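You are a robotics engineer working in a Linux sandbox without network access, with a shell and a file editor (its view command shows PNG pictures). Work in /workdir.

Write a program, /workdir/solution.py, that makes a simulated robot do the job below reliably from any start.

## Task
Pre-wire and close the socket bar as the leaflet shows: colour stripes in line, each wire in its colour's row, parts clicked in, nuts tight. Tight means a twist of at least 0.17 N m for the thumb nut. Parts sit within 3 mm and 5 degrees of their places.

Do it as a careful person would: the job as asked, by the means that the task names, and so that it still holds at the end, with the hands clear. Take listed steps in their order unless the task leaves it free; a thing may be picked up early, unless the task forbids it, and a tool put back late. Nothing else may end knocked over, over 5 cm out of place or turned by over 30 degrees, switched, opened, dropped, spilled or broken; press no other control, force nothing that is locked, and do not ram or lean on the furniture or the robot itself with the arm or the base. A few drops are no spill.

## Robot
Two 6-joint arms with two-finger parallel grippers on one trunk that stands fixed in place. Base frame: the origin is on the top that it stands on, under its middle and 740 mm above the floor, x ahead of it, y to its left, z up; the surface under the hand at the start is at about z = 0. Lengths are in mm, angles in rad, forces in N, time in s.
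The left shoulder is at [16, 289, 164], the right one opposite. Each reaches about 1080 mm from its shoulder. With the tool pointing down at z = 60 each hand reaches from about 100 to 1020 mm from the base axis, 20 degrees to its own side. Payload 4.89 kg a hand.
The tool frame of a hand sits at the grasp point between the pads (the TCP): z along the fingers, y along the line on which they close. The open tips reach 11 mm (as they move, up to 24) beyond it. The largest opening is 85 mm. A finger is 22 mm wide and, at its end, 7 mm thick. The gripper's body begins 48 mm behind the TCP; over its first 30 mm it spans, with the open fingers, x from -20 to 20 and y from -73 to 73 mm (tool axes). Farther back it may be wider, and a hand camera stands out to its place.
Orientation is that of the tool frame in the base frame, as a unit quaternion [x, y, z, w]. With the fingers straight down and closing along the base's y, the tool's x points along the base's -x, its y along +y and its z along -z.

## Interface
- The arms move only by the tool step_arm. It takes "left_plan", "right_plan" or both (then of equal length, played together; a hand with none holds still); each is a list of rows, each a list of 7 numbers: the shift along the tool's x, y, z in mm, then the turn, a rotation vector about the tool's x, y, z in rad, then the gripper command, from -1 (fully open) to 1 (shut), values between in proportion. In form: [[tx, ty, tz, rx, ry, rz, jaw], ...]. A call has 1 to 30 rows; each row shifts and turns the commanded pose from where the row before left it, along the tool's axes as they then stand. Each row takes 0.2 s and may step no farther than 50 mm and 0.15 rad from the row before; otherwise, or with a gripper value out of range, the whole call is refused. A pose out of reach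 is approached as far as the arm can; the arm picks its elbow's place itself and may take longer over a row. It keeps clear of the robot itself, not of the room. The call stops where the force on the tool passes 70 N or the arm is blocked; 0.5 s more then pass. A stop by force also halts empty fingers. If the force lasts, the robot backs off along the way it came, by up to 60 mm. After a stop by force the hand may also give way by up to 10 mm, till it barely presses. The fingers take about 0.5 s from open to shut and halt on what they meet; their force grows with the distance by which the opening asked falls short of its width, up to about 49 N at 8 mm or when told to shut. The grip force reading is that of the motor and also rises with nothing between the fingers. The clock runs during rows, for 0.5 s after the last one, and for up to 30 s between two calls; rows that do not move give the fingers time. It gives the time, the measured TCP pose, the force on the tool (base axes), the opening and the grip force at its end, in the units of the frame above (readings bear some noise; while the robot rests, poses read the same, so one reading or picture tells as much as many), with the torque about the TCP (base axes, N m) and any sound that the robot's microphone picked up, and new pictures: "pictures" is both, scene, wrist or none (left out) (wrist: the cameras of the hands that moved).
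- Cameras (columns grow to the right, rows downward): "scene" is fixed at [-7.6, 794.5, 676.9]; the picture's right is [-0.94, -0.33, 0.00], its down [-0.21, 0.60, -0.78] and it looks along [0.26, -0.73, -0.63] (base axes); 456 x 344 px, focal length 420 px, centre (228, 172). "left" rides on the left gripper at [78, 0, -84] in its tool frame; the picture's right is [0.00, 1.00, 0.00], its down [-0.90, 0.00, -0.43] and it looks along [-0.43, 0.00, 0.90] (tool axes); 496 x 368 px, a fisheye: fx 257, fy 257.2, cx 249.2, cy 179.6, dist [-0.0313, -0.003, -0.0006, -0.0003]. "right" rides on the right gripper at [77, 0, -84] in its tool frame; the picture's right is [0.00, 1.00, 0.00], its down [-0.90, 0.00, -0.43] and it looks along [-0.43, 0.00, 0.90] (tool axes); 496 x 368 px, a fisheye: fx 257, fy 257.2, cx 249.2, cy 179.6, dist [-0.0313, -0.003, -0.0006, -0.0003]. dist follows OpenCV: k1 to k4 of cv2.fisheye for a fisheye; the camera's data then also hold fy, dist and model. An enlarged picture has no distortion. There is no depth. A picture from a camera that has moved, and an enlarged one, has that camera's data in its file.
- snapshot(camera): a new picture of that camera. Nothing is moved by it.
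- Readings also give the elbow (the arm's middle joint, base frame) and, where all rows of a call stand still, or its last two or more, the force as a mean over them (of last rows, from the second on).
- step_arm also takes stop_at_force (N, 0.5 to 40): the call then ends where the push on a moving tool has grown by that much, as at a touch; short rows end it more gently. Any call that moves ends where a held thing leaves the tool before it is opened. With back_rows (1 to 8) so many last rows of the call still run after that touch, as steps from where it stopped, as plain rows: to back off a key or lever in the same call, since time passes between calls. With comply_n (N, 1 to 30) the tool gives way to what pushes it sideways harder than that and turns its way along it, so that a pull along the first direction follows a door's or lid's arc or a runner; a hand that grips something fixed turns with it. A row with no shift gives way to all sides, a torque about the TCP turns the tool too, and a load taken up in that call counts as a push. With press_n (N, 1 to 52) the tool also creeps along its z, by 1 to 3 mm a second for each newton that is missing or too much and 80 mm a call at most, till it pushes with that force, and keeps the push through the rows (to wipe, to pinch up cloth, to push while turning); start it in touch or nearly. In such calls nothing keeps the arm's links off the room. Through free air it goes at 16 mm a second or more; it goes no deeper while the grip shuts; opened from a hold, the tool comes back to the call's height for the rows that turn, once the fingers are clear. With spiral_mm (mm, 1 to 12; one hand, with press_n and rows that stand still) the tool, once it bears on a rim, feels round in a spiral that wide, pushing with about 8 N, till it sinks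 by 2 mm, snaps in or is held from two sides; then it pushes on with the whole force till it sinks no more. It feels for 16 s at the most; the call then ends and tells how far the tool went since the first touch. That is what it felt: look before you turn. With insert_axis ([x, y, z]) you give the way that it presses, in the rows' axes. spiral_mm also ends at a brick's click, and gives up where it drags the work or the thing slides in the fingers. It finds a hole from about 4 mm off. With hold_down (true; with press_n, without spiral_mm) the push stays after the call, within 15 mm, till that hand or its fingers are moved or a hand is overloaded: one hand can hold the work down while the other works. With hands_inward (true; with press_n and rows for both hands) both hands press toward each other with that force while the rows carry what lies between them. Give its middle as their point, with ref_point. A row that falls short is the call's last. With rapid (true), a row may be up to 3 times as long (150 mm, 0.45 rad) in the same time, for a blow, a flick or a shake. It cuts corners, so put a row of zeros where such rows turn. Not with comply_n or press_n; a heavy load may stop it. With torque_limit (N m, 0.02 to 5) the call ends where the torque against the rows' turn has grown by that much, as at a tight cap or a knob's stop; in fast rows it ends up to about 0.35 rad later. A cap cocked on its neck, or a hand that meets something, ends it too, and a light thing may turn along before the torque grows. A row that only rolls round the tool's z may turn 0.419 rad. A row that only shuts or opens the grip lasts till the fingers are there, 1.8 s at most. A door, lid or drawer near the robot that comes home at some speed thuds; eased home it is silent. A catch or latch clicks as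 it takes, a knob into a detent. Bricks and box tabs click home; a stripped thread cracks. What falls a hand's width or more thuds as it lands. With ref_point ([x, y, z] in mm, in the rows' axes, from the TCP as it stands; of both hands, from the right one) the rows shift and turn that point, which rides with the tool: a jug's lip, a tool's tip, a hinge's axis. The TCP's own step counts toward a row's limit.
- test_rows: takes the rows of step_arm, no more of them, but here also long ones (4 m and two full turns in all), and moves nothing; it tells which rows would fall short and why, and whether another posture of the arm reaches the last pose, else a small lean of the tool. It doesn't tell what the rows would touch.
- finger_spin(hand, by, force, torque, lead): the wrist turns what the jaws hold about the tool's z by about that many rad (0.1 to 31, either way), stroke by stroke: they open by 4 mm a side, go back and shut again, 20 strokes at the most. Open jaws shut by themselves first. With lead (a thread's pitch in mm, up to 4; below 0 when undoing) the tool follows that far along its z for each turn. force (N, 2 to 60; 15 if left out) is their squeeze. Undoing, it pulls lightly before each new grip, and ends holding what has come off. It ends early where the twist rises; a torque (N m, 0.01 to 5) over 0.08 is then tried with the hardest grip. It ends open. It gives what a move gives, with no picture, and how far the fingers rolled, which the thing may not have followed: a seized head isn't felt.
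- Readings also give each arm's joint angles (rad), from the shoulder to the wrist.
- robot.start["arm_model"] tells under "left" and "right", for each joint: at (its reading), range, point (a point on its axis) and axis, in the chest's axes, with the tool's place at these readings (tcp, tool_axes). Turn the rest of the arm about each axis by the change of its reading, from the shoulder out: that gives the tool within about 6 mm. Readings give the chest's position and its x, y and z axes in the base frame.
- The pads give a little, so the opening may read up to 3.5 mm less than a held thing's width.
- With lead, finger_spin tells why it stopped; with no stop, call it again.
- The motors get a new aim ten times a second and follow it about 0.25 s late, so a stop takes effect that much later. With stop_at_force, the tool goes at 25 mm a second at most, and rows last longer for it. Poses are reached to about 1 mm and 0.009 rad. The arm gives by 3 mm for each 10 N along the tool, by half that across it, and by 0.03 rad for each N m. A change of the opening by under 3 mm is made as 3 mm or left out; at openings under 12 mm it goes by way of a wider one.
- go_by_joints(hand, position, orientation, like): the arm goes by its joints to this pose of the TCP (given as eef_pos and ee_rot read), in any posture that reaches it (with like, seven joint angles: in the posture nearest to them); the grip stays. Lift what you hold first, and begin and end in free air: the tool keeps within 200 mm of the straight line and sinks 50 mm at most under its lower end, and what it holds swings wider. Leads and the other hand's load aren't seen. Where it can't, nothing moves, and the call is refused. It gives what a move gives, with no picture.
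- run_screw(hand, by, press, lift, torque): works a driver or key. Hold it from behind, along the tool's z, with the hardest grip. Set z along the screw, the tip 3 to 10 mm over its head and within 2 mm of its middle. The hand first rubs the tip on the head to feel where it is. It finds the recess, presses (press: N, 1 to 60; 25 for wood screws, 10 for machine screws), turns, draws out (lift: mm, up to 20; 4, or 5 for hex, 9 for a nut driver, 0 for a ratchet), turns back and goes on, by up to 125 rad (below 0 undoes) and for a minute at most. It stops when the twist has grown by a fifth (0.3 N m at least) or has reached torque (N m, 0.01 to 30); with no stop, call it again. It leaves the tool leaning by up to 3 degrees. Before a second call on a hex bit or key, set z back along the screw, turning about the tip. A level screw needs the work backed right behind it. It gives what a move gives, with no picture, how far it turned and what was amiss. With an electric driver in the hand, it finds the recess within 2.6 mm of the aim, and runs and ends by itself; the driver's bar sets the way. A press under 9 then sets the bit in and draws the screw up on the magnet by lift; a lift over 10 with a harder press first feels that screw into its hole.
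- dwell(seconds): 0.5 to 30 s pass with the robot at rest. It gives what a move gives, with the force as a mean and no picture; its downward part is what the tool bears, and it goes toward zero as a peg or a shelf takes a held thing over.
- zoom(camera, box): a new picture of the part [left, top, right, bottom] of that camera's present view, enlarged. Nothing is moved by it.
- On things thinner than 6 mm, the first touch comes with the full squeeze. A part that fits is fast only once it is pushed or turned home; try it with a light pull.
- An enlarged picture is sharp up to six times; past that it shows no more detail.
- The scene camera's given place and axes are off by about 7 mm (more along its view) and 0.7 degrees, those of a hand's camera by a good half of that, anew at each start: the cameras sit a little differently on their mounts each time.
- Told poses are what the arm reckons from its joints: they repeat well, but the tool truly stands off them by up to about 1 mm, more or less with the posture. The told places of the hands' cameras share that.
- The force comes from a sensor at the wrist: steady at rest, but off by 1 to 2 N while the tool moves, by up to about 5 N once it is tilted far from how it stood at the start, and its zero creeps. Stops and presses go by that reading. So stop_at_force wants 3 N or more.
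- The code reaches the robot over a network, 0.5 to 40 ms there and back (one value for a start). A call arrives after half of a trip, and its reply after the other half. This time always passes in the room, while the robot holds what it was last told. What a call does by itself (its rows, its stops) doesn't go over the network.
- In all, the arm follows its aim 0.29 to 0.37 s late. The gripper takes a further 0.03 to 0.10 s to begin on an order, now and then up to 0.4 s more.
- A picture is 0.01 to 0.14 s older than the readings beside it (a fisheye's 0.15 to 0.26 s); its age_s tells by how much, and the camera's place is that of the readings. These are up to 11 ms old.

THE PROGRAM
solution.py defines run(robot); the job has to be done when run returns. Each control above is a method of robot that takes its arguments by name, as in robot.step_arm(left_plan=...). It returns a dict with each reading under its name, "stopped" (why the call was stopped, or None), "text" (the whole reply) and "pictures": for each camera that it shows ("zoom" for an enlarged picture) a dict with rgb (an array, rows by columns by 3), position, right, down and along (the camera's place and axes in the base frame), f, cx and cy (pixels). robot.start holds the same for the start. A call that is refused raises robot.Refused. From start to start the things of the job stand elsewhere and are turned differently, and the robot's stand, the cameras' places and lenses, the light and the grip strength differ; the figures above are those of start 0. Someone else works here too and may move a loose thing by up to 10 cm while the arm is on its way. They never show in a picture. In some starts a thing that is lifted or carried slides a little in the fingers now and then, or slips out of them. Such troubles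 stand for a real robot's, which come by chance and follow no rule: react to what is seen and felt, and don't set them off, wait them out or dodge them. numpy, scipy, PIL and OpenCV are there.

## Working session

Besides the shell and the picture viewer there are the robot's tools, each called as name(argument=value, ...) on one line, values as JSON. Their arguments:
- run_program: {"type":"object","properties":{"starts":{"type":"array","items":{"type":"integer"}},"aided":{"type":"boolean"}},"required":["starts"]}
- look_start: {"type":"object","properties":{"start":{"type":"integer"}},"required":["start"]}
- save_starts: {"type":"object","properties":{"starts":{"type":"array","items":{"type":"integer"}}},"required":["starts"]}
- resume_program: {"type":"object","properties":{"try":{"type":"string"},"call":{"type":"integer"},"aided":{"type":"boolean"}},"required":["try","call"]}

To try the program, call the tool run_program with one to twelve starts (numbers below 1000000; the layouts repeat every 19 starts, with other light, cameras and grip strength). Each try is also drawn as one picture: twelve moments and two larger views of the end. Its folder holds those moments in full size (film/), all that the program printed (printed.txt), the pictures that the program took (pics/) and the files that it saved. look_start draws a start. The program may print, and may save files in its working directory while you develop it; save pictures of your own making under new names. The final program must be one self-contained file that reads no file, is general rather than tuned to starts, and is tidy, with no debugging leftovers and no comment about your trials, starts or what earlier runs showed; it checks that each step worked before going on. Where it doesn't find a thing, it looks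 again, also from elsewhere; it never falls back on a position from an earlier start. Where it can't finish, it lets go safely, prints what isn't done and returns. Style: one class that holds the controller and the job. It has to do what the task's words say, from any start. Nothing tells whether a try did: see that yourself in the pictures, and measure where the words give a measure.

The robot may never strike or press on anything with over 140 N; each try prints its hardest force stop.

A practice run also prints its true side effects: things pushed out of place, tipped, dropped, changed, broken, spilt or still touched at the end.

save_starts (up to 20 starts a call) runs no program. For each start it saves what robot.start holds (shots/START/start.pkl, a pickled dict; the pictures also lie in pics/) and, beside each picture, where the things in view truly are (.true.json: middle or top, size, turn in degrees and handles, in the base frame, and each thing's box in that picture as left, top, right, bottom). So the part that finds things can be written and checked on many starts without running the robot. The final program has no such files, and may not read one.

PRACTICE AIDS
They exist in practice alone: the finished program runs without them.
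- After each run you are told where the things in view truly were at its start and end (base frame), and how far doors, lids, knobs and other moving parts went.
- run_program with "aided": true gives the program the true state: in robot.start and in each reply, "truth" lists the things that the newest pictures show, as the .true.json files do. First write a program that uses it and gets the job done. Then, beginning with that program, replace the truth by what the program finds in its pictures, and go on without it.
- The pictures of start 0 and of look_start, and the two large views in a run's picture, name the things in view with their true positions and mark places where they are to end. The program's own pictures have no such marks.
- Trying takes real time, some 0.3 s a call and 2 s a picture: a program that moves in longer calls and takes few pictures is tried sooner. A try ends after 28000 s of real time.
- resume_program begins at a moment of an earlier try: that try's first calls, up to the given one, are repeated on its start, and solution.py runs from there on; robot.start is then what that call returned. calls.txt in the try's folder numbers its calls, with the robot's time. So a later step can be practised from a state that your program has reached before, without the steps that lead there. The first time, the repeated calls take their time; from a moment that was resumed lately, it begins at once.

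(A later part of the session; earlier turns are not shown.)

```bash
cd /workdir && cat src/b_parts.py
```

```text
# ---------------------------------------------------------------- the parts

@dataclass
class Grip:
    """A tool pose in a part's frame, and the part's width between the pads."""
    tool: np.ndarray
    width: float
    cost: float


@dataclass(eq=False)
class Kind:
    """A sort of part.

    It has so many equal turns about z and may lie on the faces that rests turn down. Its pose is
    uncertain by slack and is told by the ball focus. On the way to its seat it is sighted at the
    height hover, may touch from entry on, and has to go without force as far as home.
    """
    name: str
    extent: np.ndarray
    shape: Shape
    grips: list
    focus: tuple
    surround: float
    hover: float
    entry: float
    home: float
    clicks: bool = True
    turns: int = 1
    slack: tuple = FREE
    rests: tuple = ((0, 0, 0),)

    def resting(self, place, yaw, rest):
        """Pose of the part as it lies with its middle over a point of the floor."""
        turned = pose(rotvec=rest)
        points = transform(turned, corners([self.extent]))
        return upright(place, yaw) @ shift(*-points.mean(0)[:2], -points[:, 2].min()) @ turned


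@dataclass(eq=False)
class Part:
    kind: Kind
    pose: np.ndarray
    share: float = 1.0

    @property
    def middle(self):
        return transform(self.pose, self.kind.extent.mean(0))


def grips(centre, width, yaws, depths, offsets=(0,), cost=0.0):
    """Grips from all sides round a closing line through centre; the tips pass it by a depth."""
    leans = np.r_[-0.13, 0.13, np.radians(np.arange(-180, 180, 15))]
    return [Grip(pointing_down(centre, yaw, lean) @ shift(offset, 0, depth - tip_reach(width)), width,
                 cost + depths.index(depth) + 0.1 * abs(offset))
            for yaw, lean, depth, offset in product(yaws, leans, depths, offsets)]


def link_outline():
    straight, bend = HOLE_X - BEND_RADIUS, LINK_HEIGHT - BEND_RADIUS
    parts = [line((-straight, 0, LINK_HEIGHT), (straight, 0, LINK_HEIGHT), WIRE_RADIUS, 0.7)]
    angle = np.linspace(0.1, np.pi / 2 - 0.1, 8)
    sin, cos, zero = np.sin(angle), np.cos(angle), np.zeros(8)
    for s in (1, -1):
        parts += [line((s * HOLE_X, 0, CORE_LENGTH + 1.5), (s * HOLE_X, 0, bend), WIRE_RADIUS),
                  circle(s * HOLE_X, 0, CORE_LENGTH, WIRE_RADIUS, 20)]
        parts += [np.c_[s * (straight + BEND_RADIUS * sin), zero, bend + BEND_RADIUS * cos,
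                        s * cos, zero, -sin, zero + r] for r in (WIRE_RADIUS, -WIRE_RADIUS)]
    return np.vstack(parts)


def link_kind(colour):
    legs = np.array([box((x - 1.1, x + 1.1), 1.1, (CORE_LENGTH, 16)) for x in (HOLE_X, -HOLE_X)])
    options = (grips((0, 0, 20), 27.3, ACROSS, (3.7,), (0, 3, -3)) +
               grips((0, 0, 24), 3.3, ALONG, (7.7,), (3.5, -3.5), cost=3))
    return Kind(f"{colour} link", box(13.65, WIRE_RADIUS, (0, 30.35)), Shape(link_outline(), legs, colour),
                options, ((0, 0, 18), 24), surround=32, hover=35, entry=12, home=5, turns=2,
                slack=(3, 3, 0.5, 0.1, 0.005, 0.03))


def tail_kind(colour):
    outline = np.vstack([line((0, 0, CORE_LENGTH + 1.5), (0, 0, 64), WIRE_RADIUS),
                         circle(0, 0, CORE_LENGTH, WIRE_RADIUS, 30)])
    shape = Shape(outline, np.array([box(1.1, 1.1, (CORE_LENGTH, 16))]), colour)
    options = grips((0, 0, 60), 3.3, np.arange(8) * np.pi / 4, (15,), (0, 4, -4))
    return Kind(f"{colour} tail", box(WIRE_RADIUS, WIRE_RADIUS, (0, 75)), shape, options,
                ((0, 0, 35), 32), surround=32, hover=35, entry=12, home=5, turns=8, slack=(3, 3, 0.5, 0.1, 0.1, 0))


def module_kind(name):
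    outline = np.vstack([rectangle(0, y, 0, 15, 7) for y in ROWS.values()] +
                        [circle(x, y, 0, 3.05) for y in ROWS.values() for x in (HOLE_X, -HOLE_X)])
    return Kind(name, box(22.5, 22.5, (-26, 0)), Shape(outline), grips((0, 0, -9), 45, ALONG + ACROSS, (2.5, 0)),
                ((0, 0, 0), 34), surround=75, hover=45, entry=14, home=7)


def cover_kind():
    outline = np.vstack([rectangle(TAILS_X, 0, -0.7, 13.6, 43.5), rectangle(LABEL_X, 0, 0, 70, 30, gap=2),
                         rectangle(0, 0, -1, 272, 58, corner=6, gap=2.5)] +
                        [circle(x, 0, 0, 4.3, 24) for x in STUDS_X])
    return Kind("back cover", box(136, 29, (-41, 0)), Shape(outline), grips((22, 0, -15), 58, (np.pi,), (9,)),
                ((70, 0, 0), 80), surround=130, hover=95, entry=90, home=2.5, clicks=False)


def bush_kind():
    outline = np.vstack([rounded(-1.3, 19, 49.6, 4.4), rounded(-9, 19, 49.6, 4.4), rounded(-1.3, 5.9, 35.5, 2.95)])
    shape = Shape(outline, np.array([box(9.4, 22.5, (-8.8, -1.5)), box(7.3, 24.7, (-8.8, -1.5))]))
    options = grips((0, 0, -5), 19, ACROSS, (3.5, 0)) + grips((0, 0, -5), 50, ALONG, (3.5, 0), cost=2)
    return Kind("cable bush", box(9.5, 25.1, (-13, 0)), shape, options, ((0, 0, -4), 36),
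                surround=48, hover=52, entry=45, home=4, turns=2, slack=(20, 20, 2, 0.1, 0.1, 0.5))


def nut_kind():
    outline = np.vstack([circle(0, 0, -0.5, 12.2, 60), circle(0, 0, -11, 12.2, 60), circle(0, 0, -0.3, 3.25, 30),
                         line((0, 0, -10), (0, 0, -1), 12.2), line((0, 0, -14.5), (0, 0, -11.5), 4.8, 0.5),
                         circle(0, 0, -15, 4.8, 24)])
    body = np.array([box(11.8 * np.cos(a), 11.8 * np.sin(a), (-10.8, -0.7)) for a in np.linspace(0.2, 1.37, 5)] +
                    [box(3.2, 3.2, (-14.8, -11))])
    options = grips((0, 0, -5.5), 24.8, np.arange(8) * np.pi / 4, (3.5, 0))
    return Kind("thumb nut", box(12.4, 12.4, (-15, 0)), Shape(outline, body), options, ((0, 0, -6), 24),
                surround=36, hover=42, entry=16, home=8, clicks=False, turns=8, slack=(5, 5, 2, 0.1, 0.1, 0),
                rests=((0, 0, 0), (0, np.pi / 2, 0)))


ALONG, ACROSS = (0.0, np.pi), (np.pi / 2, -np.pi / 2)
SWITCH, SOCKET = module_kind("switch module"), module_kind("socket module")
LINKS = {colour: link_kind(colour) for colour in ROWS}
TAILS = {colour: tail_kind(colour) for colour in ROWS}
COVER, BUSH, NUT = cover_kind(), bush_kind(), nut_kind()

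PATCHES = Shape(np.vstack([rectangle(PATCH_X, y, 0, 14, 9) for y in ROWS.values()]))
PLATE = Shape(np.vstack([PATCHES.outline, rectangle(0, 0, 0, 271.4, 57.2, 4, 3),
                         rectangle(0, 0, 0, 191.2, 46.2, 3, 3)]))
STUDS = Shape(np.vstack([part for x in STUDS_X for part in (
    line((x, 0, 43), (x, 0, STUD_HEIGHT - 2), 3.0, 0.5), circle(x, 0, STUD_HEIGHT, 2.0, 24))]))

# The work board and what stands behind it, in the bar's frame.
TABLE = box(900, 900, (-100, -PLATE_TOP))
MAT = box(380, (-195, 105), (-PLATE_TOP, MAT_TOP))
JIG = box(150, 41.5, (MAT_TOP, -3))
RACK = box((-365, -176), (-42, 83), (MAT_TOP, RACK_TOP))
FRAME = box(136, 29, (MAT_TOP, 0))
LEAFLET = (pose((20, LEAFLET_Y, -PLATE_TOP), (0.464, 0, 0)), box(240, (-80, 0), (0, 296)))
FIXTURES = [(np.eye(4), each) for each in (TABLE, MAT, JIG, RACK, FRAME)] + [LEAFLET]
FIXTURES += [(shift(x), box(3, 3, (0, STUD_HEIGHT))) for x in STUDS_X]

# The leaflet's steps. The links that stand next to the tails can only be gripped flat, which takes
# free rows beside them, so they are the first at their places.
STEPS = [(SWITCH if x == WINDOWS_X[0] else SOCKET, shift(x, 0, MODULE_TOP)) for x in WINDOWS_X]
STEPS += [(LINKS[colour], shift(LINKS_X[(row + step) % 3], y, MODULE_TOP - HOLE_DEPTH))
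          for step in range(3) for row, (colour, y) in enumerate(ROWS.items())]
STEPS += [(TAILS[colour], shift(TAILS_X, y, MODULE_TOP - HOLE_DEPTH)) for colour, y in ROWS.items()]
STEPS += [(COVER, shift(z=COVER_TOP)), (BUSH, shift(TAILS_X, 0, BUSH_TOP))]
STEPS += [(NUT, shift(x, 0, NUT_TOP)) for x in STUDS_X]


class Obstacles:
    """Boxes, each with its pose, that the gripper has to keep clear of."""

    def __init__(self, solids):
        self.inverses = np.array([inv(frame) for frame, _ in solids])
        self.boxes = np.array([each for _, each in solids])
        self.points = np.vstack([transform(frame, edge_points(each)) for frame, each in solids])

    def gap(self, tool, boxes):
        points = transform(tool, corners(boxes))
        points = points @ self.inverses[:, :3, :3].transpose(0, 2, 1) + self.inverses[:, None, :3, 3]
        near = self.points[norm(self.points - tool[:3, 3], axis=1) < 170]
        return min(least_gap(self.boxes, points), least_gap(boxes, transform(inv(tool), near)))


# ---------------------------------------------------------------- telling parts in a picture

def floor_at(bar, point):
    """The point of the table, mat, jig or rack that lies under a point."""
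    x, y, _ = transform(inv(bar), point)
    tops = [each[1, 2] for each in (MAT, JIG, RACK) if np.all((each[0, :2] < (x, y)) & ((x, y) < each[1, :2]))]
    return transform(bar, (x, y, max(tops, default=-PLATE_TOP)))


def tones(image):
    """Brightness, greenness and warmth, each against that of the mat."""
    values = np.log(cv2.blur(image, (3, 3)) + 8) @ np.array([[1, 1, 1], [-1.5, 3, -1.5], [3, 0, -3]]).T / 3
    mat = values[(values[..., 1] > 0.1) & (values[..., 2] < -0.1)]
    return np.moveaxis(values - (np.median(mat, 0) if len(mat) > 200 else (4.6, 0.17, -0.33)), -1, 0)


def spots(view, plane, radius, masks, smallest, largest):
    """Middle, direction and area of the whole patches on a plane that masks picks by their tones."""
    cell = max(0.4, pixel_size(view, plane[:3, 3]))
    image, grid = rectify(view, plane, (radius, radius), cell)
    disc = cv2.getStructuringElement(cv2.MORPH_ELLIPSE, (int(7 / cell) | 1,) * 2)
    unseen = (image[..., 0] == 0).astype(np.uint8)
    for mask in masks(*tones(image)):
        mask = cv2.morphologyEx(binary_fill_holes(mask & ~unseen).astype(np.uint8), cv2.MORPH_OPEN, disc)
        for cells in blobs(mask | cv2.dilate(unseen, disc), grid, smallest, largest):
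            points = transform(plane, cells)
            x, y = np.linalg.eigh(np.cov(points[:, :2].T))[1][:, 1]
            yield points.mean(0), np.arctan2(y, x), len(cells) * cell ** 2


def find_stripes(view, plane, radius, cell):
    """Poses on a plane of every red, green and blue triple of stripes or patches."""
    image, grid = rectify(view, plane, (radius, radius), cell)
    reds, blues = ([cells.mean(0) for cells in blobs(colour_strength(image, c) > 0.9, grid, 30, 260)]
                   for c in ("red", "blue"))
    found = []
    for red, blue in product(reds, blues):
        middle, across = (red + blue) / 2, red - blue
        between = sample(view["rgb"], project(view, transform(plane, [[middle]])))
        if 22 < norm(across) < 38 and colour_strength(between, "green").item() > 0.5:
            found.append(plane @ upright(middle, np.arctan2(-across[0], across[1])))
    return found


def find_plate(view, point, radius):
    """Pose of the frame's plate, whose patches are sought around a point, or None."""
    fits = [fit([view], PLATE, patches @ shift(-PATCH_X), LEVEL, (4.0, 2.0, 1.0))
            for patches in find_stripes(view, shift(*point), radius, 0.8)]
    return max([(None, 0.55), *fits], key=lambda result: result[1])[0]


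def refine(views, kind, guess, reach=3.0):
    """Pose and share of a part that lies near guess, set level if it is nearly so."""
    finest = max(0.6, pixel_size(views[0], guess[:3, 3]))
    focus = shift(*kind.focus[0]) if kind.shape.colour is None else np.eye(4)
    found, share = fit(views, kind.shape, guess, kind.slack, np.geomspace(reach, finest, 4), focus)
    if kind.shape.colour is None and tilt_of(found) < 0.08:
        level = upright((found @ focus)[:3, 3], yaw_of(found)) @ inv(focus)
        found, share = fit(views, kind.shape, level, (*kind.slack[:3], 0, 0, kind.slack[5]), (finest,) * 2, focus)
    return found, share


def beside(guess, radius):
    """A pose, and six more in a ring around it."""
    return [guess] + [shift(radius * np.cos(a), radius * np.sin(a)) @ guess for a in np.arange(6) * np.pi / 3]


def best_fit(attempt, guesses):
    """The best pose and share that attempt gives for the guesses; a good one ends the search."""
    best = guesses[0], 0.0
    for guess in guesses:
        if best[1] < 0.82:
            best = max(best, attempt(guess), key=lambda result: result[1])
    return best


def find_modules(view, ground, radius):
    for guess in find_stripes(view, ground @ shift(z=24), radius, 0.7):
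        body = transform(guess, [[(x, y, 0) for x in (-19, 0, 19) for y in (-7.5, 7.5)]])
        dark = np.median(sample(view["rgb"], project(view, body))) < 1.3 * np.median(view["rgb"])
        yield Part(SWITCH if dark else SOCKET, guess)


def find_cover(view, ground, radius):
    def white(bright, _, warm):
        return [(bright > level) & (warm < 0.45) for level in (0.5, 0.6, 0.7)]

    for middle, yaw, _ in spots(view, ground @ shift(z=COVER_TOP), radius, white, 1500, 2700):
        guesses = [upright(middle, yaw + turn) @ shift(-LABEL_X) for turn in ALONG]
        if all(in_sight(view, transform(guess, [(TAILS_X + 10, 0, 0)])) for guess in guesses):
            found, share = max((fit([view], COVER.shape, guess, LEVEL, (4.0, 2.0, 1.0), shift(LABEL_X))
                                for guess in guesses), key=lambda result: result[1])
            if share > 0.75:
                yield Part(COVER, found, share)


def find_black_parts(view, ground, radius):
    def black(bright, green, warm):
        return [(bright < -0.1) & (green < -0.075) & (warm < 0.55)]

    for middle, yaw, area in spots(view, ground @ shift(z=9), radius, black, 180, 1700):
        kind = NUT if area < 800 else BUSH
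        yield Part(kind, kind.resting(middle - (0, 0, 9), yaw + np.pi / 2, kind.rests[0]))


def find_standing_wires(views, bar):
    """The wires that stand in the rack."""
    xs, ys = (np.arange(*span) for span in RACK.T[:2])
    feet = np.stack(np.meshgrid(xs, ys, [RACK_TOP - CORE_LENGTH]), -1)[:, :, 0]
    link = [(x, 0, LINK_HEIGHT) for x in (-7, -2, 2, 7)] + [(x, 0, z) for x in (-HOLE_X, HOLE_X) for z in (14, 21)]
    tail = [(0, 0, z) for z in range(13, 65, 7)]
    found = []
    for colour in ROWS:
        tints = [np.clip(colour_strength(cv2.blur(view["rgb"], (3, 3)), colour), 0, 1.2) for view in views]
        for kind, spine, leans in ((LINKS[colour], link, [(0, 0, 0)]),
                                   (TAILS[colour], tail, list(product((-0.055, 0, 0.055), (-0.055, 0, 0.055), [0])))):
            scores = np.array([np.min([
                np.mean([sample(tint, project(view, transform(bar, feet + point)))
                         for point in transform(pose(rotvec=lean), spine)], 0)
                for view, tint in zip(views, tints)], 0) for lean in leans])
            while scores.max() > 0.6:
                lean, row, column = np.unravel_index(scores.argmax(), scores.shape)
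                found.append(Part(kind, *refine(views, kind, bar @ pose(feet[row, column], leans[lean]), 2.0)))
                scores[:, norm(feet - feet[row, column], axis=2) < 30] = 0
    return [part for part in found if part.share > 0.5]
```

```bash
cd /workdir && cat src/c_ctrl.py src/d_look.py
```

```text
# ---------------------------------------------------------------- the controller

class Failed(Exception):
    """The job can't be finished."""


class Retry(Exception):
    """A step went wrong in a way that a fresh look may mend."""


class SocketBarJob:
    """One hand works at a time. Loose parts are kept in the base frame, fitted ones in the bar's
    frame and the held one in the tool's."""

    def __init__(self, robot):
        self.robot = robot
        self.state = robot.start
        self.aim = {hand: self.tool(hand) for hand in HANDS}
        self.opening = {hand: self.state[f"{hand}_opening"] for hand in HANDS}
        self.lens = {hand: dict(robot.start["pictures"][hand]) for hand in HANDS}
        self.picture_size = {h: np.array(self.lens[h].pop("rgb").shape[1::-1]) for h in HANDS}
        self.told_mount = {h: inv(self.tool(h)) @ camera_pose(self.lens[h]) for h in HANDS}
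        self.mount = dict(self.told_mount)
        self.base = {h: np.array(robot.start["arm_model"][h]["point"][0][:2]) for h in HANDS}
        self.hand = self.bar = self.held = self.grip = None
        self.loose, self.fitted = [], []
        self.clicked = False

    # ------------------------------------------------------------ motion

    def tool(self, hand=None):
        hand = hand or self.hand
        turn = Rotation.from_quat(self.state[f"{hand}_ee_rot"]).as_rotvec()
        return pose(self.state[f"{hand}_eef_pos"], turn)

    def width(self):
        return self.state[f"{self.hand}_opening"]

    def rows(self, path, step, turn):
        """Rows that lead the commanded pose straight through the poses of path."""
        jaw = float(np.clip(1 - self.opening[self.hand] / 42.5, -1, 1))
        rows, here = [], self.aim[self.hand]
        for goal in path:
            way, spin = goal[:3, 3] - here[:3, 3], rotvec_of(inv(here) @ goal)
            count = int(max(norm(way) / step, norm(spin) / turn)) + 1
            for i in range(count):
                axes = (here @ pose(rotvec=spin * i / count))[:3, :3]
                rows.append([*(way @ axes / count).tolist(), *(spin / count).tolist(), jaw])
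            here = goal
        return rows

    def move(self, *path, opening=None, step=45.0, turn=0.14, rest=0, **options):
        """Runs through path and returns why the arm was stopped, or None."""
        hand = self.hand
        if opening is not None:
            self.opening[hand] = opening
        path = path or (self.aim[hand],)
        rows = self.rows([*path] + [path[-1]] * rest, step, turn)
        for first in range(0, len(rows), 30):
            self.state = self.robot.step_arm(**{f"{hand}_plan": rows[first:first + 30]}, **options)
            stopped, text = self.state["stopped"], self.state["text"]
            self.clicked |= "heard" in text and ("snap" in text or "click" in text)
            if stopped:
                break
        self.aim[hand] = path[-1]
        if stopped or "press_n" in options or "out of reach" in text:
            self.aim[hand] = shift(z=-self.state[f"{hand}_ft_force"][2] / STIFFNESS) @ self.tool()
        if self.held and ("left the tool" in str(stopped) or self.width() < self.grip.width / 2):
            name, self.held = self.held.kind.name, None
            raise Retry(f"the {name} slipped out of the fingers")
        return stopped

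    def bearing(self, hand, position):
        """Direction in which the arm points with its tool at a position."""
        x, y = position[:2] - self.base[hand]
        return np.arctan2(y, x) - SIDE[hand] * np.arcsin(min(1, WRIST_OFFSET / np.hypot(x, y)))

    def twist(self, hand, tool):
        return abs(wrap(heading_of(tool) - self.bearing(hand, tool[:3, 3])))

    def spare_reach(self, hand, tool):
        """By how much a tool pose lies within the arm's range, roughly."""
        wrist, heel = transform(tool, [(0, 0, -260), (0, 0, -140)]) - (*self.base[hand], 0)
        return min(925 - (wrist[2] - 250) ** 2 / 950 - norm(wrist[:2]), norm(heel[:2]) - 235,
                   150 * (2.95 - self.twist(hand, tool)))

    def solids(self, but=None):
        if self.bar is None:
            return [(shift(z=PLATE_TOP), TABLE)]
        mounted = FIXTURES + [(part.pose, part.kind.extent) for part in self.fitted]
        return ([(self.bar @ frame, each) for frame, each in mounted] +
                [(part.pose, part.kind.extent) for part in self.loose if part is not but])

    def clearance(self, obstacles, tool):
        """The least gap that the gripper and its load would have at a tool pose."""
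        gap = obstacles.gap(tool, gripper_boxes(max(self.opening[self.hand], self.width())))
        if self.held:
            gap = min(gap, obstacles.gap(tool @ self.held.pose, self.held.kind.extent[None]))
        return gap

    def route(self, start, goal, height):
        """Poses from start to goal by way of a height, within the turn of the wrist."""
        base, ends = self.base[self.hand], []
        for end in (start, goal):
            out = end[:2, 3] - base
            place = base + unit(out) * np.clip(norm(out), 245, 860)
            bearing, yaw = self.bearing(self.hand, place), heading_of(end)
            lean = rotvec_of(inv(pointing_down((0, 0, 0), yaw)) @ end)
            ends.append(np.r_[place, max(height, end[2, 3]), bearing + wrap(yaw - bearing), lean])
        path = []
        for values in np.linspace(*ends, 7):
            out = values[:2] - base
            values[:2] = base + unit(out) * max(norm(out), 245)
            path.append(pointing_down(values[:3], values[3]) @ pose(rotvec=values[4:]))
        return path + [goal]

    def travel(self, goal, opening=None):
        """Goes to goal by the lowest route that is well clear of everything."""
        obstacles = Obstacles(self.solids())
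        if opening is not None:
            self.opening[self.hand] = opening
        for height in range(140, 360, 25):
            path = self.route(self.aim[self.hand], goal, height)
            if min(self.clearance(obstacles, tool) for tool in path[:-1]) > 12:
                break
        if self.move(*path, rest=2):
            raise Retry("the arm was stopped on its way")

    def swing(self, bearing):
        """Folds the arm and turns it about its base."""
        hand = self.hand
        here = self.bearing(hand, self.aim[hand][:3, 3])
        folded = pointing_down((220, WRIST_OFFSET * SIDE[hand], 350))
        path = [upright((*self.base[hand], 0), b) @ folded for b in np.linspace(here, bearing, 6)]
        self.move(*self.route(self.aim[hand], path[0], 350), *path[1:], opening=85)

    def take_over(self, hand):
        """Tucks the other arm away behind the bench and brings this one out."""
        if self.hand != hand:
            self.hand = OTHER[hand]
            self.swing(1.5 * SIDE[self.hand])
            self.hand = hand
            self.swing(-0.1 * SIDE[hand])

    # ------------------------------------------------------------ pictures

    def zoom(self, point, radius):
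        """An enlarged view of a ball around a point."""
        hand = self.hand
        lens = {**self.lens[hand], "pose": self.tool() @ self.mount[hand]}
        size = self.picture_size[hand]
        half = np.clip(radius / pixel_size(lens, point), 20, 170)
        middle = np.clip(project(lens, point), half, size - half)
        frame = [int(round(v)) for v in (*(middle - half), *(middle + half))]
        picture = self.robot.zoom(camera=hand, box=frame)["pictures"]["zoom"]
        tool = camera_pose(picture) @ inv(self.told_mount[hand])
        fingers = gripper_boxes(self.width())[:9] + box(0.5, 0.5, 0.5)
        return {**picture, "hand": hand, "tool": tool, "pose": tool @ self.mount[hand],
                "solids": [(tool, fingers)]}

    def face(self, point, span, yaw=None, pitch=0.1, above=0.2):
        """Sets the camera on a point span away, as nearly with that yaw and pitch as the arm can.

        The point then lies so far above the picture's middle, clear of the fingers.
        """
        yaw = self.bearing(self.hand, point) if yaw is None else yaw
        obstacles = Obstacles(self.solids())

        def viewpoint(turn, tip):
            tool = pointing_down((0, 0, 0), yaw + turn, pitch + tip)
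            return shift(*(point - transform(tool @ self.mount[self.hand], (0, -above * span, span)))) @ tool

        def cost(option):
            tool = viewpoint(*option)
            return (abs(option[0]) + 2 * abs(option[1]) + max(0, 10 - self.spare_reach(self.hand, tool)) +
                    max(0, 15 - self.clearance(obstacles, tool)))

        self.travel(viewpoint(*min(product(np.arange(-12, 13) * 0.25, np.arange(-6, 5) * 0.1), key=cost)))

    # ------------------------------------------------------------ finding things

    def find_bar(self):
        for y in (100, -100, 300, -300):
            point = np.array([300, y, PLATE_TOP])
            self.face(point, 400)
            self.bar = find_plate(self.zoom(point, 220), point, 280)
            if self.bar is not None:
                return
        raise Failed("the frame was not found")

    def calibrate(self):
        """Finds the camera's true place on the hand, and the bar's, from views of the patches."""
        hand, sightings = self.hand, []
        middle = self.bar @ shift(PATCH_X)
        point, yaw = middle[:3, 3], yaw_of(middle)
        twist = self.bearing(hand, point) - yaw
        for turn, pitch, span, aside in sorted(CALIBRATION_VIEWS, key=lambda v: wrap(v[0] - twist)):
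            target = transform(middle @ upright((0, 0, 0), turn), (0, aside, 0))
            self.face(target, span, yaw + turn, pitch, above=0)
            view = self.zoom(point, 45)
            for guess in find_stripes(view, middle, 45, 0.5):
                plate, share = fit([view], PATCHES, guess @ shift(-PATCH_X), LEVEL)
                if share > 0.8:
                    sightings.append((view, find_edges(view, PATCHES.outline, plate, 0.5)))
        if len(sightings) < 5:
            raise Failed(f"the {hand} camera could not be calibrated")

        def unpack(values):
            return (self.told_mount[hand] @ pose(values[:3], values[3:6]),
                    middle @ upright(values[6:9], values[9]) @ shift(-PATCH_X))

        def misses(values):
            mount, bar = unpack(values)
            return np.concatenate([150 * values[3:6]] + [
                edges[2] * edge_errors({**view, "pose": view["tool"] @ mount}, PATCHES.outline, bar, edges)
                for view, edges in sightings])

        values = least_squares(misses, np.zeros(10), x_scale="jac").x
        result = least_squares(misses, values, loss="soft_l1", f_scale=0.5, x_scale="jac")
        self.mount[hand], self.bar = unpack(result.x)
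        self.say('cal', hand, len(sightings), result.x[:6] * [1,1,1,57,57,57], np.std(result.fun), self.bar)

    def note(self, sightings):
        """Adds what wide views, each with its aim and radius, show to the known loose parts."""
        for finder, (view, point, radius) in product((find_cover, find_modules, find_black_parts), sightings):
            for part in finder(view, shift(*point[:2], self.bar[2, 3] + MAT_TOP), 1.25 * radius):
                ray = part.pose[:3, 3] - view["pose"][:3, 3]
                drop = min(0, floor_at(self.bar, part.middle)[2] - self.bar[2, 3] - MAT_TOP)
                part.pose = shift(*(ray * drop / ray[2])) @ part.pose
                known = [(frame, each[None]) for frame, each in self.solids()[4:]]
                room = min(least_gap(each, transform(inv(frame), [part.middle])) for frame, each in known)
                if room > 8 and part.middle[0] > 125 and in_sight(view, part.middle[None], known).all():
                    self.loose.append(part)
                    self.say('noted', part.kind.name, part.pose, part.share)

    def survey_rack(self):
        """Finds the wires in the rack anew."""
        point, views = transform(self.bar, (*RACK.mean(0)[:2], 15)), []
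        for turn in (-2.4, 2.4):
            self.face(point, 300, yaw_of(self.bar) + turn, pitch=-0.35, above=0.1)
            views.append(self.zoom(point, 115))
        self.loose = [part for part in self.loose if not part.kind.shape.colour]
        self.loose += find_standing_wires(views, self.bar)
        for part in self.loose: part.kind.shape.colour and self.say('wire', part.kind.name, inv(self.bar) @ part.pose, part.share)

    def survey(self):
        """Finds all loose parts anew."""
        sightings, self.loose = [], []
        for x in (400, 250, 80, -90, -260):
            point = transform(self.bar, (x, -45, 0))
            self.face(point, 410, pitch=0.2)
            sightings.append((self.zoom(point, 200), point, 200))
        if not any(part.kind is TAILS["blue"] for part in self.fitted):
            self.survey_rack()
        self.note(sightings)

    def look_around(self, point):
        """Finds the loose parts around a point anew, but for the wires."""
        point = floor_at(self.bar, point)
        self.face(point, 350, pitch=0.2)
        self.loose = [part for part in self.loose if part.kind.shape.colour or norm(part.middle - point) > 110]
        self.note([(self.zoom(point, 180), point, 180)])

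    def close_up(self, kind, frame, spare=0.0):
        centre, radius = kind.focus
        return self.zoom(transform(frame, centre), radius + spare)

    def locate(self, part, views, guesses=()):
        """Refines the pose of a loose part; if it isn't there, looks where it went."""
        found = Part(part.kind, *best_fit(lambda guess: refine(views, part.kind, guess),
                                          [part.pose, *guesses, *beside(part.pose, 4)[1:]]))
        self.say('locate', part.kind.name, found.pose, found.share, 'd', distance(found.pose, part.pose))
        if found.share < 0.65:
            self.loose.remove(part)
            if part.kind.shape.colour:
                self.survey_rack()
            else:
                self.look_around(part.middle)
            raise Retry(f"the {part.kind.name} is not where it was")
        part.pose = found.pose

    def inspect(self, part, heading=None):
        """Looks at a loose part closely, from beside the heading with which it is to be gripped."""
        kind, point = part.kind, transform(part.pose, part.kind.focus[0])
        yaw = self.bearing(self.hand, point)
        if heading is not None:
            yaw = heading - 1.3 * np.sign(wrap(heading - yaw))
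        self.face(point, 215, yaw, pitch=0.0, above=0.1)
        view = self.close_up(kind, part.pose, 5)
        place = floor_at(self.bar, part.middle)
        self.locate(part, [view], [kind.resting(place, turn, rest) for rest in kind.rests[1:]
                                   for turn in np.arange(12) * np.pi / 6])
        return view

    def sight_bar(self, kind, seat):
        """Measures the bar anew around a part's seat, from the arm's present posture."""
        shown = [part for part in self.fitted if part.kind is COVER]
        outlines = [] if shown else [STUDS.outline, (PLATE if kind in (SWITCH, SOCKET) else PATCHES).outline]
        shown = shown or [part for part in self.fitted if part.kind in (SWITCH, SOCKET)]
        outline = np.vstack(outlines + [moved(part.kind.shape.outline, part.pose) for part in shown])
        spot = shift(*seat[:2, 3], shown[0].pose[2, 3] if shown else 0)
        body = np.array([part.kind.extent + part.pose[:3, 3] - (0, 0, 1.5 * (part in shown))
                         for part in self.fitted] + [FRAME - (0, 0, 1)])
        shape = Shape(outline[norm(outline[:, :2] - spot[:2, 3], axis=1) < kind.surround], body)
        view = self.zoom(transform(self.bar, spot[:3, 3]), kind.surround)
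        if self.held:
            view["solids"].append((view["tool"] @ self.held.pose, self.held.kind.extent[None] + box(1, 1, 1)))
        bar, share = best_fit(lambda guess: fit([view], shape, guess, (3, 3, 0.1, 0, 0, 0.003), (2.5, 1.2, 0.6), spot),
                              beside(self.bar, 3.5))
        self.say('bar', inv(self.bar @ spot) @ bar @ spot, share)
        if share > 0.5:
            self.bar = bar
        if kind is NUT:
            bar, share = fit([view], STUDS, self.bar, (1, 1, 0, 0, 0, 0), (1.2, 0.8, 0.5))
            self.say('stud', inv(self.bar @ spot) @ bar @ spot, share)
            self.bar = bar

    def sight_held(self):
        """Measures how the held part sits between the fingers."""
        kind, tool = self.held.kind, self.tool()
        view = self.close_up(kind, tool @ self.held.pose)
        pivot = inv(self.held.pose) @ shift(z=15)
        found, share = fit([view], kind.shape, view["tool"] @ self.held.pose,
                           (0.5, 0.5, 0.5, 0.005, 0.005, 0.01), (1.2, 0.8, 0.6), pivot)
        self.say('held', inv(view["tool"] @ self.held.pose @ pivot) @ found @ pivot, share)
        if share > 0.6:
            self.held.pose = inv(view["tool"]) @ found
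```

```bash
cd /workdir && cat src/e_plan.py src/f_job.py; cat dev/dbg.py
```

```text
    # ------------------------------------------------------------ planning

    def free_spot(self, but=None):
        """The point of the mat, in the bar's frame, that has the most room around it."""
        solids = [(inv(frame) @ self.bar, each[None]) for frame, each in self.solids(but)[2:]]

        def merit(point):
            room = min(least_gap(each, transform(frame, [point])) for frame, each in solids)
            return room - 0.05 * abs(transform(self.bar, point)[1])

        return max(product(range(-320, 340, 20), range(-140, 40, 20), [MAT_TOP]), key=merit)

    def grip_costs(self, kind, place, obstacles):
        """How awkward each pair of hand and grip is that can hold a part at a pose."""
        costs = {}
        for index, grip in enumerate(kind.grips):
            tool = place @ grip.tool
            lean = np.pi - tilt_of(tool)
            if lean > 0.95:
                continue
            gap = obstacles.gap(tool, gripper_boxes(grip.width + FINGER_ROOM, grip.width))
            for hand in HANDS if gap > 0.3 else ():
                spare = min(self.spare_reach(hand, shift(z=z) @ tool) for z in (0, PICK_HOVER))
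                if spare > -15:
                    costs[hand, index] = (grip.cost / 2 + 5 * lean + 0.5 * max(0, 4 - gap) +
                                          0.1 * max(0, 15 - spare) + 0.1 * self.twist(hand, tool) +
                                          0.7 * (hand != self.hand))
        return costs

    def within_reach(self, *tools):
        path, here = [], self.aim[self.hand]
        for tool in tools:
            above = shift(z=PICK_HOVER) @ tool
            path += self.route(here, above, 140)[::2] + [above, tool]
            here = above
        plan = {f"{self.hand}_plan": self.rows(path, 400, 1.5)[:30]}
        return "fall short" not in self.robot.test_rows(**plan)["text"]

    def plan(self, part, seat):
        """The grip and the goal, in the bar's frame, of a part's next move, and whether that is the
        last one. Where no grip suits both ends, the part goes by way of the mat. Brings the hand out.
        """
        kind, obstacles = part.kind, Obstacles(self.solids(part))
        here = self.grip_costs(kind, part.pose, obstacles)
        seats = [seat @ upright((0, 0, 0), 2 * np.pi * i / kind.turns) for i in range(kind.turns)]
        goals = [(goal, self.grip_costs(kind, self.bar @ goal, obstacles)) for goal in seats]
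        stages = []
        for stops in range(3):
            moves = [(here[key] + cost, key, goal) for goal, costs in goals for key, cost in costs.items()
                     if key in here]
            for cost, (hand, index), goal in sorted(moves, key=lambda move: move[0])[:12]:
                grip = kind.grips[index]
                self.take_over(hand)
                if self.within_reach(part.pose @ grip.tool, self.bar @ goal @ grip.tool):
                    self.say('plan', kind.name, hand, 'stops', stops, 'cost', cost, 'w', grip.width, 'lean', np.pi - tilt_of(part.pose @ grip.tool), np.pi - tilt_of(goal @ grip.tool), grip.tool[:3, 3], goal)
                    return grip, goal, stops == 0
            if kind.shape.colour:
                break
            if not stages:
                spot = self.free_spot(part)
                places = [kind.resting(spot, yaw, rest) for rest in kind.rests for yaw in np.arange(8) * np.pi / 4]
                stages = [(place, self.grip_costs(kind, self.bar @ place, obstacles)) for place in places]
            onward = [min((costs[key] + cost for _, after in goals for key, cost in after.items() if key in costs),
                          default=None) for _, costs in stages]
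            goals = [(place, {key: cost + rest for key, cost in costs.items()})
                     for (place, costs), rest in zip(stages, onward) if rest is not None]
        return None

    # ------------------------------------------------------------ handling

    def pick(self, part, grip, side_view):
        kind = part.kind
        self.travel(shift(z=PICK_HOVER) @ part.pose @ grip.tool, opening=grip.width + FINGER_ROOM)
        self.locate(part, [self.close_up(kind, part.pose, 3), side_view])
        tool = part.pose @ grip.tool
        self.move(shift(z=30) @ tool)
        if self.move(tool, step=5, rest=1, stop_at_force=10):
            raise Retry(f"a finger met something beside the {kind.name}")
        slip = inv(self.tool()) @ tool
        self.move(opening=0)
        if abs(self.width() - grip.width) > 2.5:
            raise Retry(f"the {kind.name} is not between the fingers")
        self.loose.remove(part)
        in_hand = pose(slip[:3, 3] * (1, 0, 1), rotvec_of(slip) * (0, 1, 0)) @ inv(grip.tool)
        self.held, self.grip = Part(kind, in_hand), grip
        out = part.pose[:3, 2] if kind.shape.colour else np.array([0, 0, 1])
        self.move(shift(*(15 * out)) @ self.aim[self.hand], step=8)

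    def release(self):
        """Takes the load off, lets go and draws back; returns the pose at which the part was left."""
        self.move(self.tool())
        part = Part(self.held.kind, self.tool() @ self.held.pose)
        self.held = None
        self.move(opening=self.grip.width + FINGER_ROOM)
        self.move(shift(z=PICK_HOVER) @ self.aim[self.hand], step=20, rest=1)
        return part

    def set_down(self, place):
        self.travel(shift(z=30) @ self.bar @ place @ inv(self.held.pose))
        self.sight_held()
        goal = self.bar @ place @ inv(self.held.pose)
        self.move(shift(z=6) @ goal, step=10)
        self.move(shift(z=-10) @ goal, step=1, stop_at_force=3)
        self.loose.append(self.release())

    def line_up(self, seat):
        """Brings the held part over its seat, sights both, and returns the tool's pose at the seat."""
        kind = self.held.kind
        aside = shift(y=-80 if kind is COVER else 0)
        self.travel(shift(z=kind.hover) @ self.bar @ aside @ seat @ inv(self.held.pose))
        self.sight_bar(kind, seat)
        self.sight_held()
        return self.bar @ seat @ inv(self.held.pose)

    def lower(self, seat):
        """Feeds the held part in as far as it goes lightly; returns the aim that has it seated."""
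        kind = self.held.kind
        for _ in range(4):
            goal = self.line_up(seat)
            lag = lag0 = 0.7 * (self.aim[self.hand] - self.tool())[:2, 3]
            self.move(shift(*lag, kind.hover) @ goal, shift(*lag, kind.entry) @ goal, step=12, rest=1)
            lag = lag + 0.7 * (goal - self.tool())[:2, 3]
            self.move(shift(*lag, -1) @ goal, step=1.5 + kind.entry / 30, stop_at_force=11)
            self.say('lowered', (self.tool() - goal)[2, 3], 'lag', lag0, lag - lag0, 'off', (self.tool() - goal)[:2, 3])
            if (self.tool() - goal)[2, 3] > kind.home:
                self.move(rest=1, press_n=9, spiral_mm=3, insert_axis=(-goal[2, :3]).tolist())
                self.say('spiral', (self.tool() - goal)[:3, 3])
            if (self.tool() - goal)[2, 3] < kind.home:
                return shift(*(self.aim[self.hand] - goal)[:2, 3]) @ goal
            self.move(shift(z=kind.hover) @ goal, step=15)
        raise Failed(f"the {kind.name} does not go in")

    def push(self, goal, forces):
        """Pushes down past goal, harder each time, till something clicks."""
        for force in forces:
            if not self.clicked:
                self.move(shift(z=-force / STIFFNESS) @ goal, step=2)

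    def press_home(self, kind, seat):
        """Presses a part that stands in its seat home with the finger tips."""
        opening = 9 if kind is BUSH else 0
        top = transform(self.bar @ seat, (0, 0, kind.extent[1, 2] + tip_reach(opening)))
        tool = pointing_down(top, heading_of(self.tool()))
        self.move(shift(z=35) @ tool, opening=opening, rest=3)
        self.move(shift(z=5) @ tool, step=8)
        self.push(tool, (25, 40, 55))
        self.move(shift(z=40) @ tool, step=15, rest=1)

    def tighten(self, seat, height):
        """Spins down the nut whose top stands so high over its seat."""
        nut = shift(z=height) @ self.bar @ seat
        tool = pointing_down(transform(nut, (0, 0, tip_reach(25) - 8.5)), self.bearing(self.hand, nut[:3, 3]))
        self.travel(shift(z=30) @ tool, opening=36)
        self.move(tool, step=8, rest=1)
        for _ in range(6):
            self.state = self.robot.finger_spin(hand=self.hand, by=31, force=15, torque=NUT_TORQUE, lead=1.0)
            self.aim[self.hand] = self.tool()
            if "torque" in str(self.state["stopped"]):
                self.move(shift(z=PICK_HOVER) @ self.tool(), step=15, rest=1)
                return
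        raise Failed("a thumb nut does not get tight")

    def insert(self, seat):
        kind = self.held.kind
        self.clicked = False
        goal = self.lower(seat)
        if kind.clicks:
            self.push(goal, (20, 30, 42))
        height = (inv(self.bar @ seat) @ self.release().pose)[2, 3]
        self.say('released', height, 'clicked', self.clicked)
        if kind.clicks and not self.clicked:
            self.press_home(kind, seat)
            if not self.clicked:
                raise Failed(f"the {kind.name} does not click in")
        if kind is NUT:
            self.tighten(seat, height)
        found = Part(kind, *refine([self.close_up(kind, self.bar @ seat)], kind, self.bar @ seat, 2.0))
        self.say('check', inv(self.bar @ seat) @ found.pose, found.share)

    # ------------------------------------------------------------ the job

    def choose(self, kind):
        """The loose part of a kind that lies farthest from the bar; looks again if none is known."""
        for hand in (self.hand, OTHER[self.hand], None):
            parts = [part for part in self.loose if part.kind is kind]
            if parts:
                return max(parts, key=lambda part: distance(part.pose, self.bar))
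            if hand:
                self.take_over(hand)
                self.survey()
        raise Failed(f"no {kind.name} is in sight")

    def install(self, kind, seat):
        for _ in range(10):
            try:
                part = self.choose(kind)
                move = self.plan(part, seat)
                view = self.inspect(part, move and heading_of(part.pose @ move[0].tool))
                move = self.plan(part, seat)
                if move is None:
                    raise Failed(f"the {kind.name} can't be gripped where it lies")
                grip, goal, last = move
                if view["hand"] != self.hand:
                    continue
                self.pick(part, grip, view)
                if last:
                    self.insert(goal)
                    self.fitted.append(Part(kind, seat))
                    return
                self.set_down(goal)
            except Retry as reason:
                print(f"Trying again: {reason}.")
                self.say('RETRY', reason)
                self.back_off()
        raise Failed(f"the {kind.name} was not fitted in ten attempts")

    def back_off(self):
        """Frees the hand and lifts it."""
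        if self.held:
            self.move(shift(z=60) @ self.tool(), step=15)
            self.set_down(self.held.kind.resting(self.free_spot(), 0, (0, 0, 0)))
        else:
            self.move(opening=min(85, max(self.width(), self.opening[self.hand] - FINGER_ROOM) + FINGER_ROOM))
            self.move(shift(z=60) @ self.tool(), step=20)

    def prepare(self):
        self.hand = "left"
        self.swing(0.1)
        self.hand = None
        self.take_over("left")
        self.find_bar()
        self.calibrate()
        self.take_over("right")
        self.calibrate()
        self.survey()

    def run(self):
        try:
            if self.bar is None:
                self.prepare()
            for kind, seat in STEPS[len(self.fitted):]:
                self.save()
                self.say('=====', len(self.fitted), kind.name)
                self.install(kind, seat)
            self.save()
            print("The socket bar is assembled.")
        except (Failed, Retry, self.robot.Refused) as reason:
            print(f"Stopped: {reason}. Not fitted:", ", ".join(kind.name for kind, _ in STEPS[len(self.fitted):]))
            self.say('STOPPED', reason)
            self.back_off()
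        self.swing(-0.1 * SIDE[self.hand])


import pickle, time, sys, traceback
np.set_printoptions(precision=2,suppress=True,linewidth=170)
def desc(T): return f"{T[:3,3]} r{np.degrees(rotvec_of(upright((0,0,0),-yaw_of(T))@T))[:2]} yaw {np.degrees(yaw_of(T)):.2f}"
class Spy:
    """logs every call to log.txt"""
    def __init__(s,robot):
        s._r=robot; s.start=robot.start; s.Refused=robot.Refused; s.n=0; s.log=open('log.txt','w',buffering=1)
    def __getattr__(s,name):
        f=getattr(s._r,name)
        def call(**k):
            r=f(**k); s.n+=1
            if name=='test_rows':
                if 'fall short' in r['text']: print(f'#{s.n} test',r['text'][:200].replace('\n',' '),file=s.log)
                return r
            if name in('zoom','snapshot'):
                if 'truth' in r: s.truth=r['truth']
                return r
            hs=[h for h in HANDS if h+'_plan' in k or k.get('hand')==h] or HANDS
            known=('time','chest','head','left_','right_','left joints','right joints','stopped','pictures')
            extra=[l for l in r['text'].split('\n') if not l.startswith(known)]
            opts={a:b for a,b in k.items() if not a.endswith('_plan') and a!='hand'}
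            for h in hs:
                q=Rotation.from_quat(r[h+'_ee_rot']).as_matrix()
                print(f"#{s.n} {r['time']:.0f}s {name[:4]} {h[0]} {r[h+'_eef_pos']} y{np.degrees(np.arctan2(-q[0,1],q[1,1])):.1f} t{np.degrees(np.arccos(min(1,-q[2,2]))):.1f} F{r[h+'_ft_force']} o{r[h+'_opening']} g{r[h+'_grip_force']}",opts or '',r['stopped'] or '',*extra,file=s.log)
            return r
        return call
class Dbg(SocketBarJob):
    def say(s,*a): print('  ',*[desc(x) if isinstance(x,np.ndarray) and x.shape==(4,4) else round(float(x),2) if isinstance(x,float) else x for x in a],file=s.robot.log)
    def zoom(s,*a,**k):
        v=super().zoom(*a,**k)
        d=dict(v); d['rgb']=cv2.imencode('.png',v['rgb'])[1]; d['hand']=s.hand; d['mount']=s.mount[s.hand]; d['bar']=s.bar; d['point']=a[0]; d['width']=s.width(); d['truth']=s.robot.__dict__.get('truth')
        pickle.dump(d,open(f'v{s.robot.n:04d}.pkl','wb')); s.say('view',s.robot.n); return v
    def save(s):
        d={k:v for k,v in s.__dict__.items() if k not in('robot','state','loose','fitted','held','grip')}
        d['loose']=[(p.kind.name,p.pose) for p in s.loose]; d['fitted']=[(p.kind.name,p.pose) for p in s.fitted]
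        with open('states.pkl','ab') as f: pickle.dump((s.robot.n,d),f)
        s.say('SAVED at call',s.robot.n)
    @classmethod
    def restore(cls,robot,run,n):
        import glob
        a=str(run).split('.')
        s=cls.__new__(cls); f=open(glob.glob(f'/workdir/runs/{int(a[0]):03d}_start'+(a[1] if len(a)>1 else '*')+'/states.pkl')[0],'rb')
        while True:
            try: m,d=pickle.load(f)
            except EOFError: break
            if m>n: break
            s.__dict__.update(d); at=m
        assert at==n,(at,n)
        K={k.name:k for k,_ in STEPS}
        s.loose=[Part(K[k],T) for k,T in s.loose]; s.fitted=[Part(K[k],T) for k,T in s.fitted]; s.held=s.grip=None
        s.state=robot.start; s.robot=Spy(robot); s.robot.n=n; return s
```

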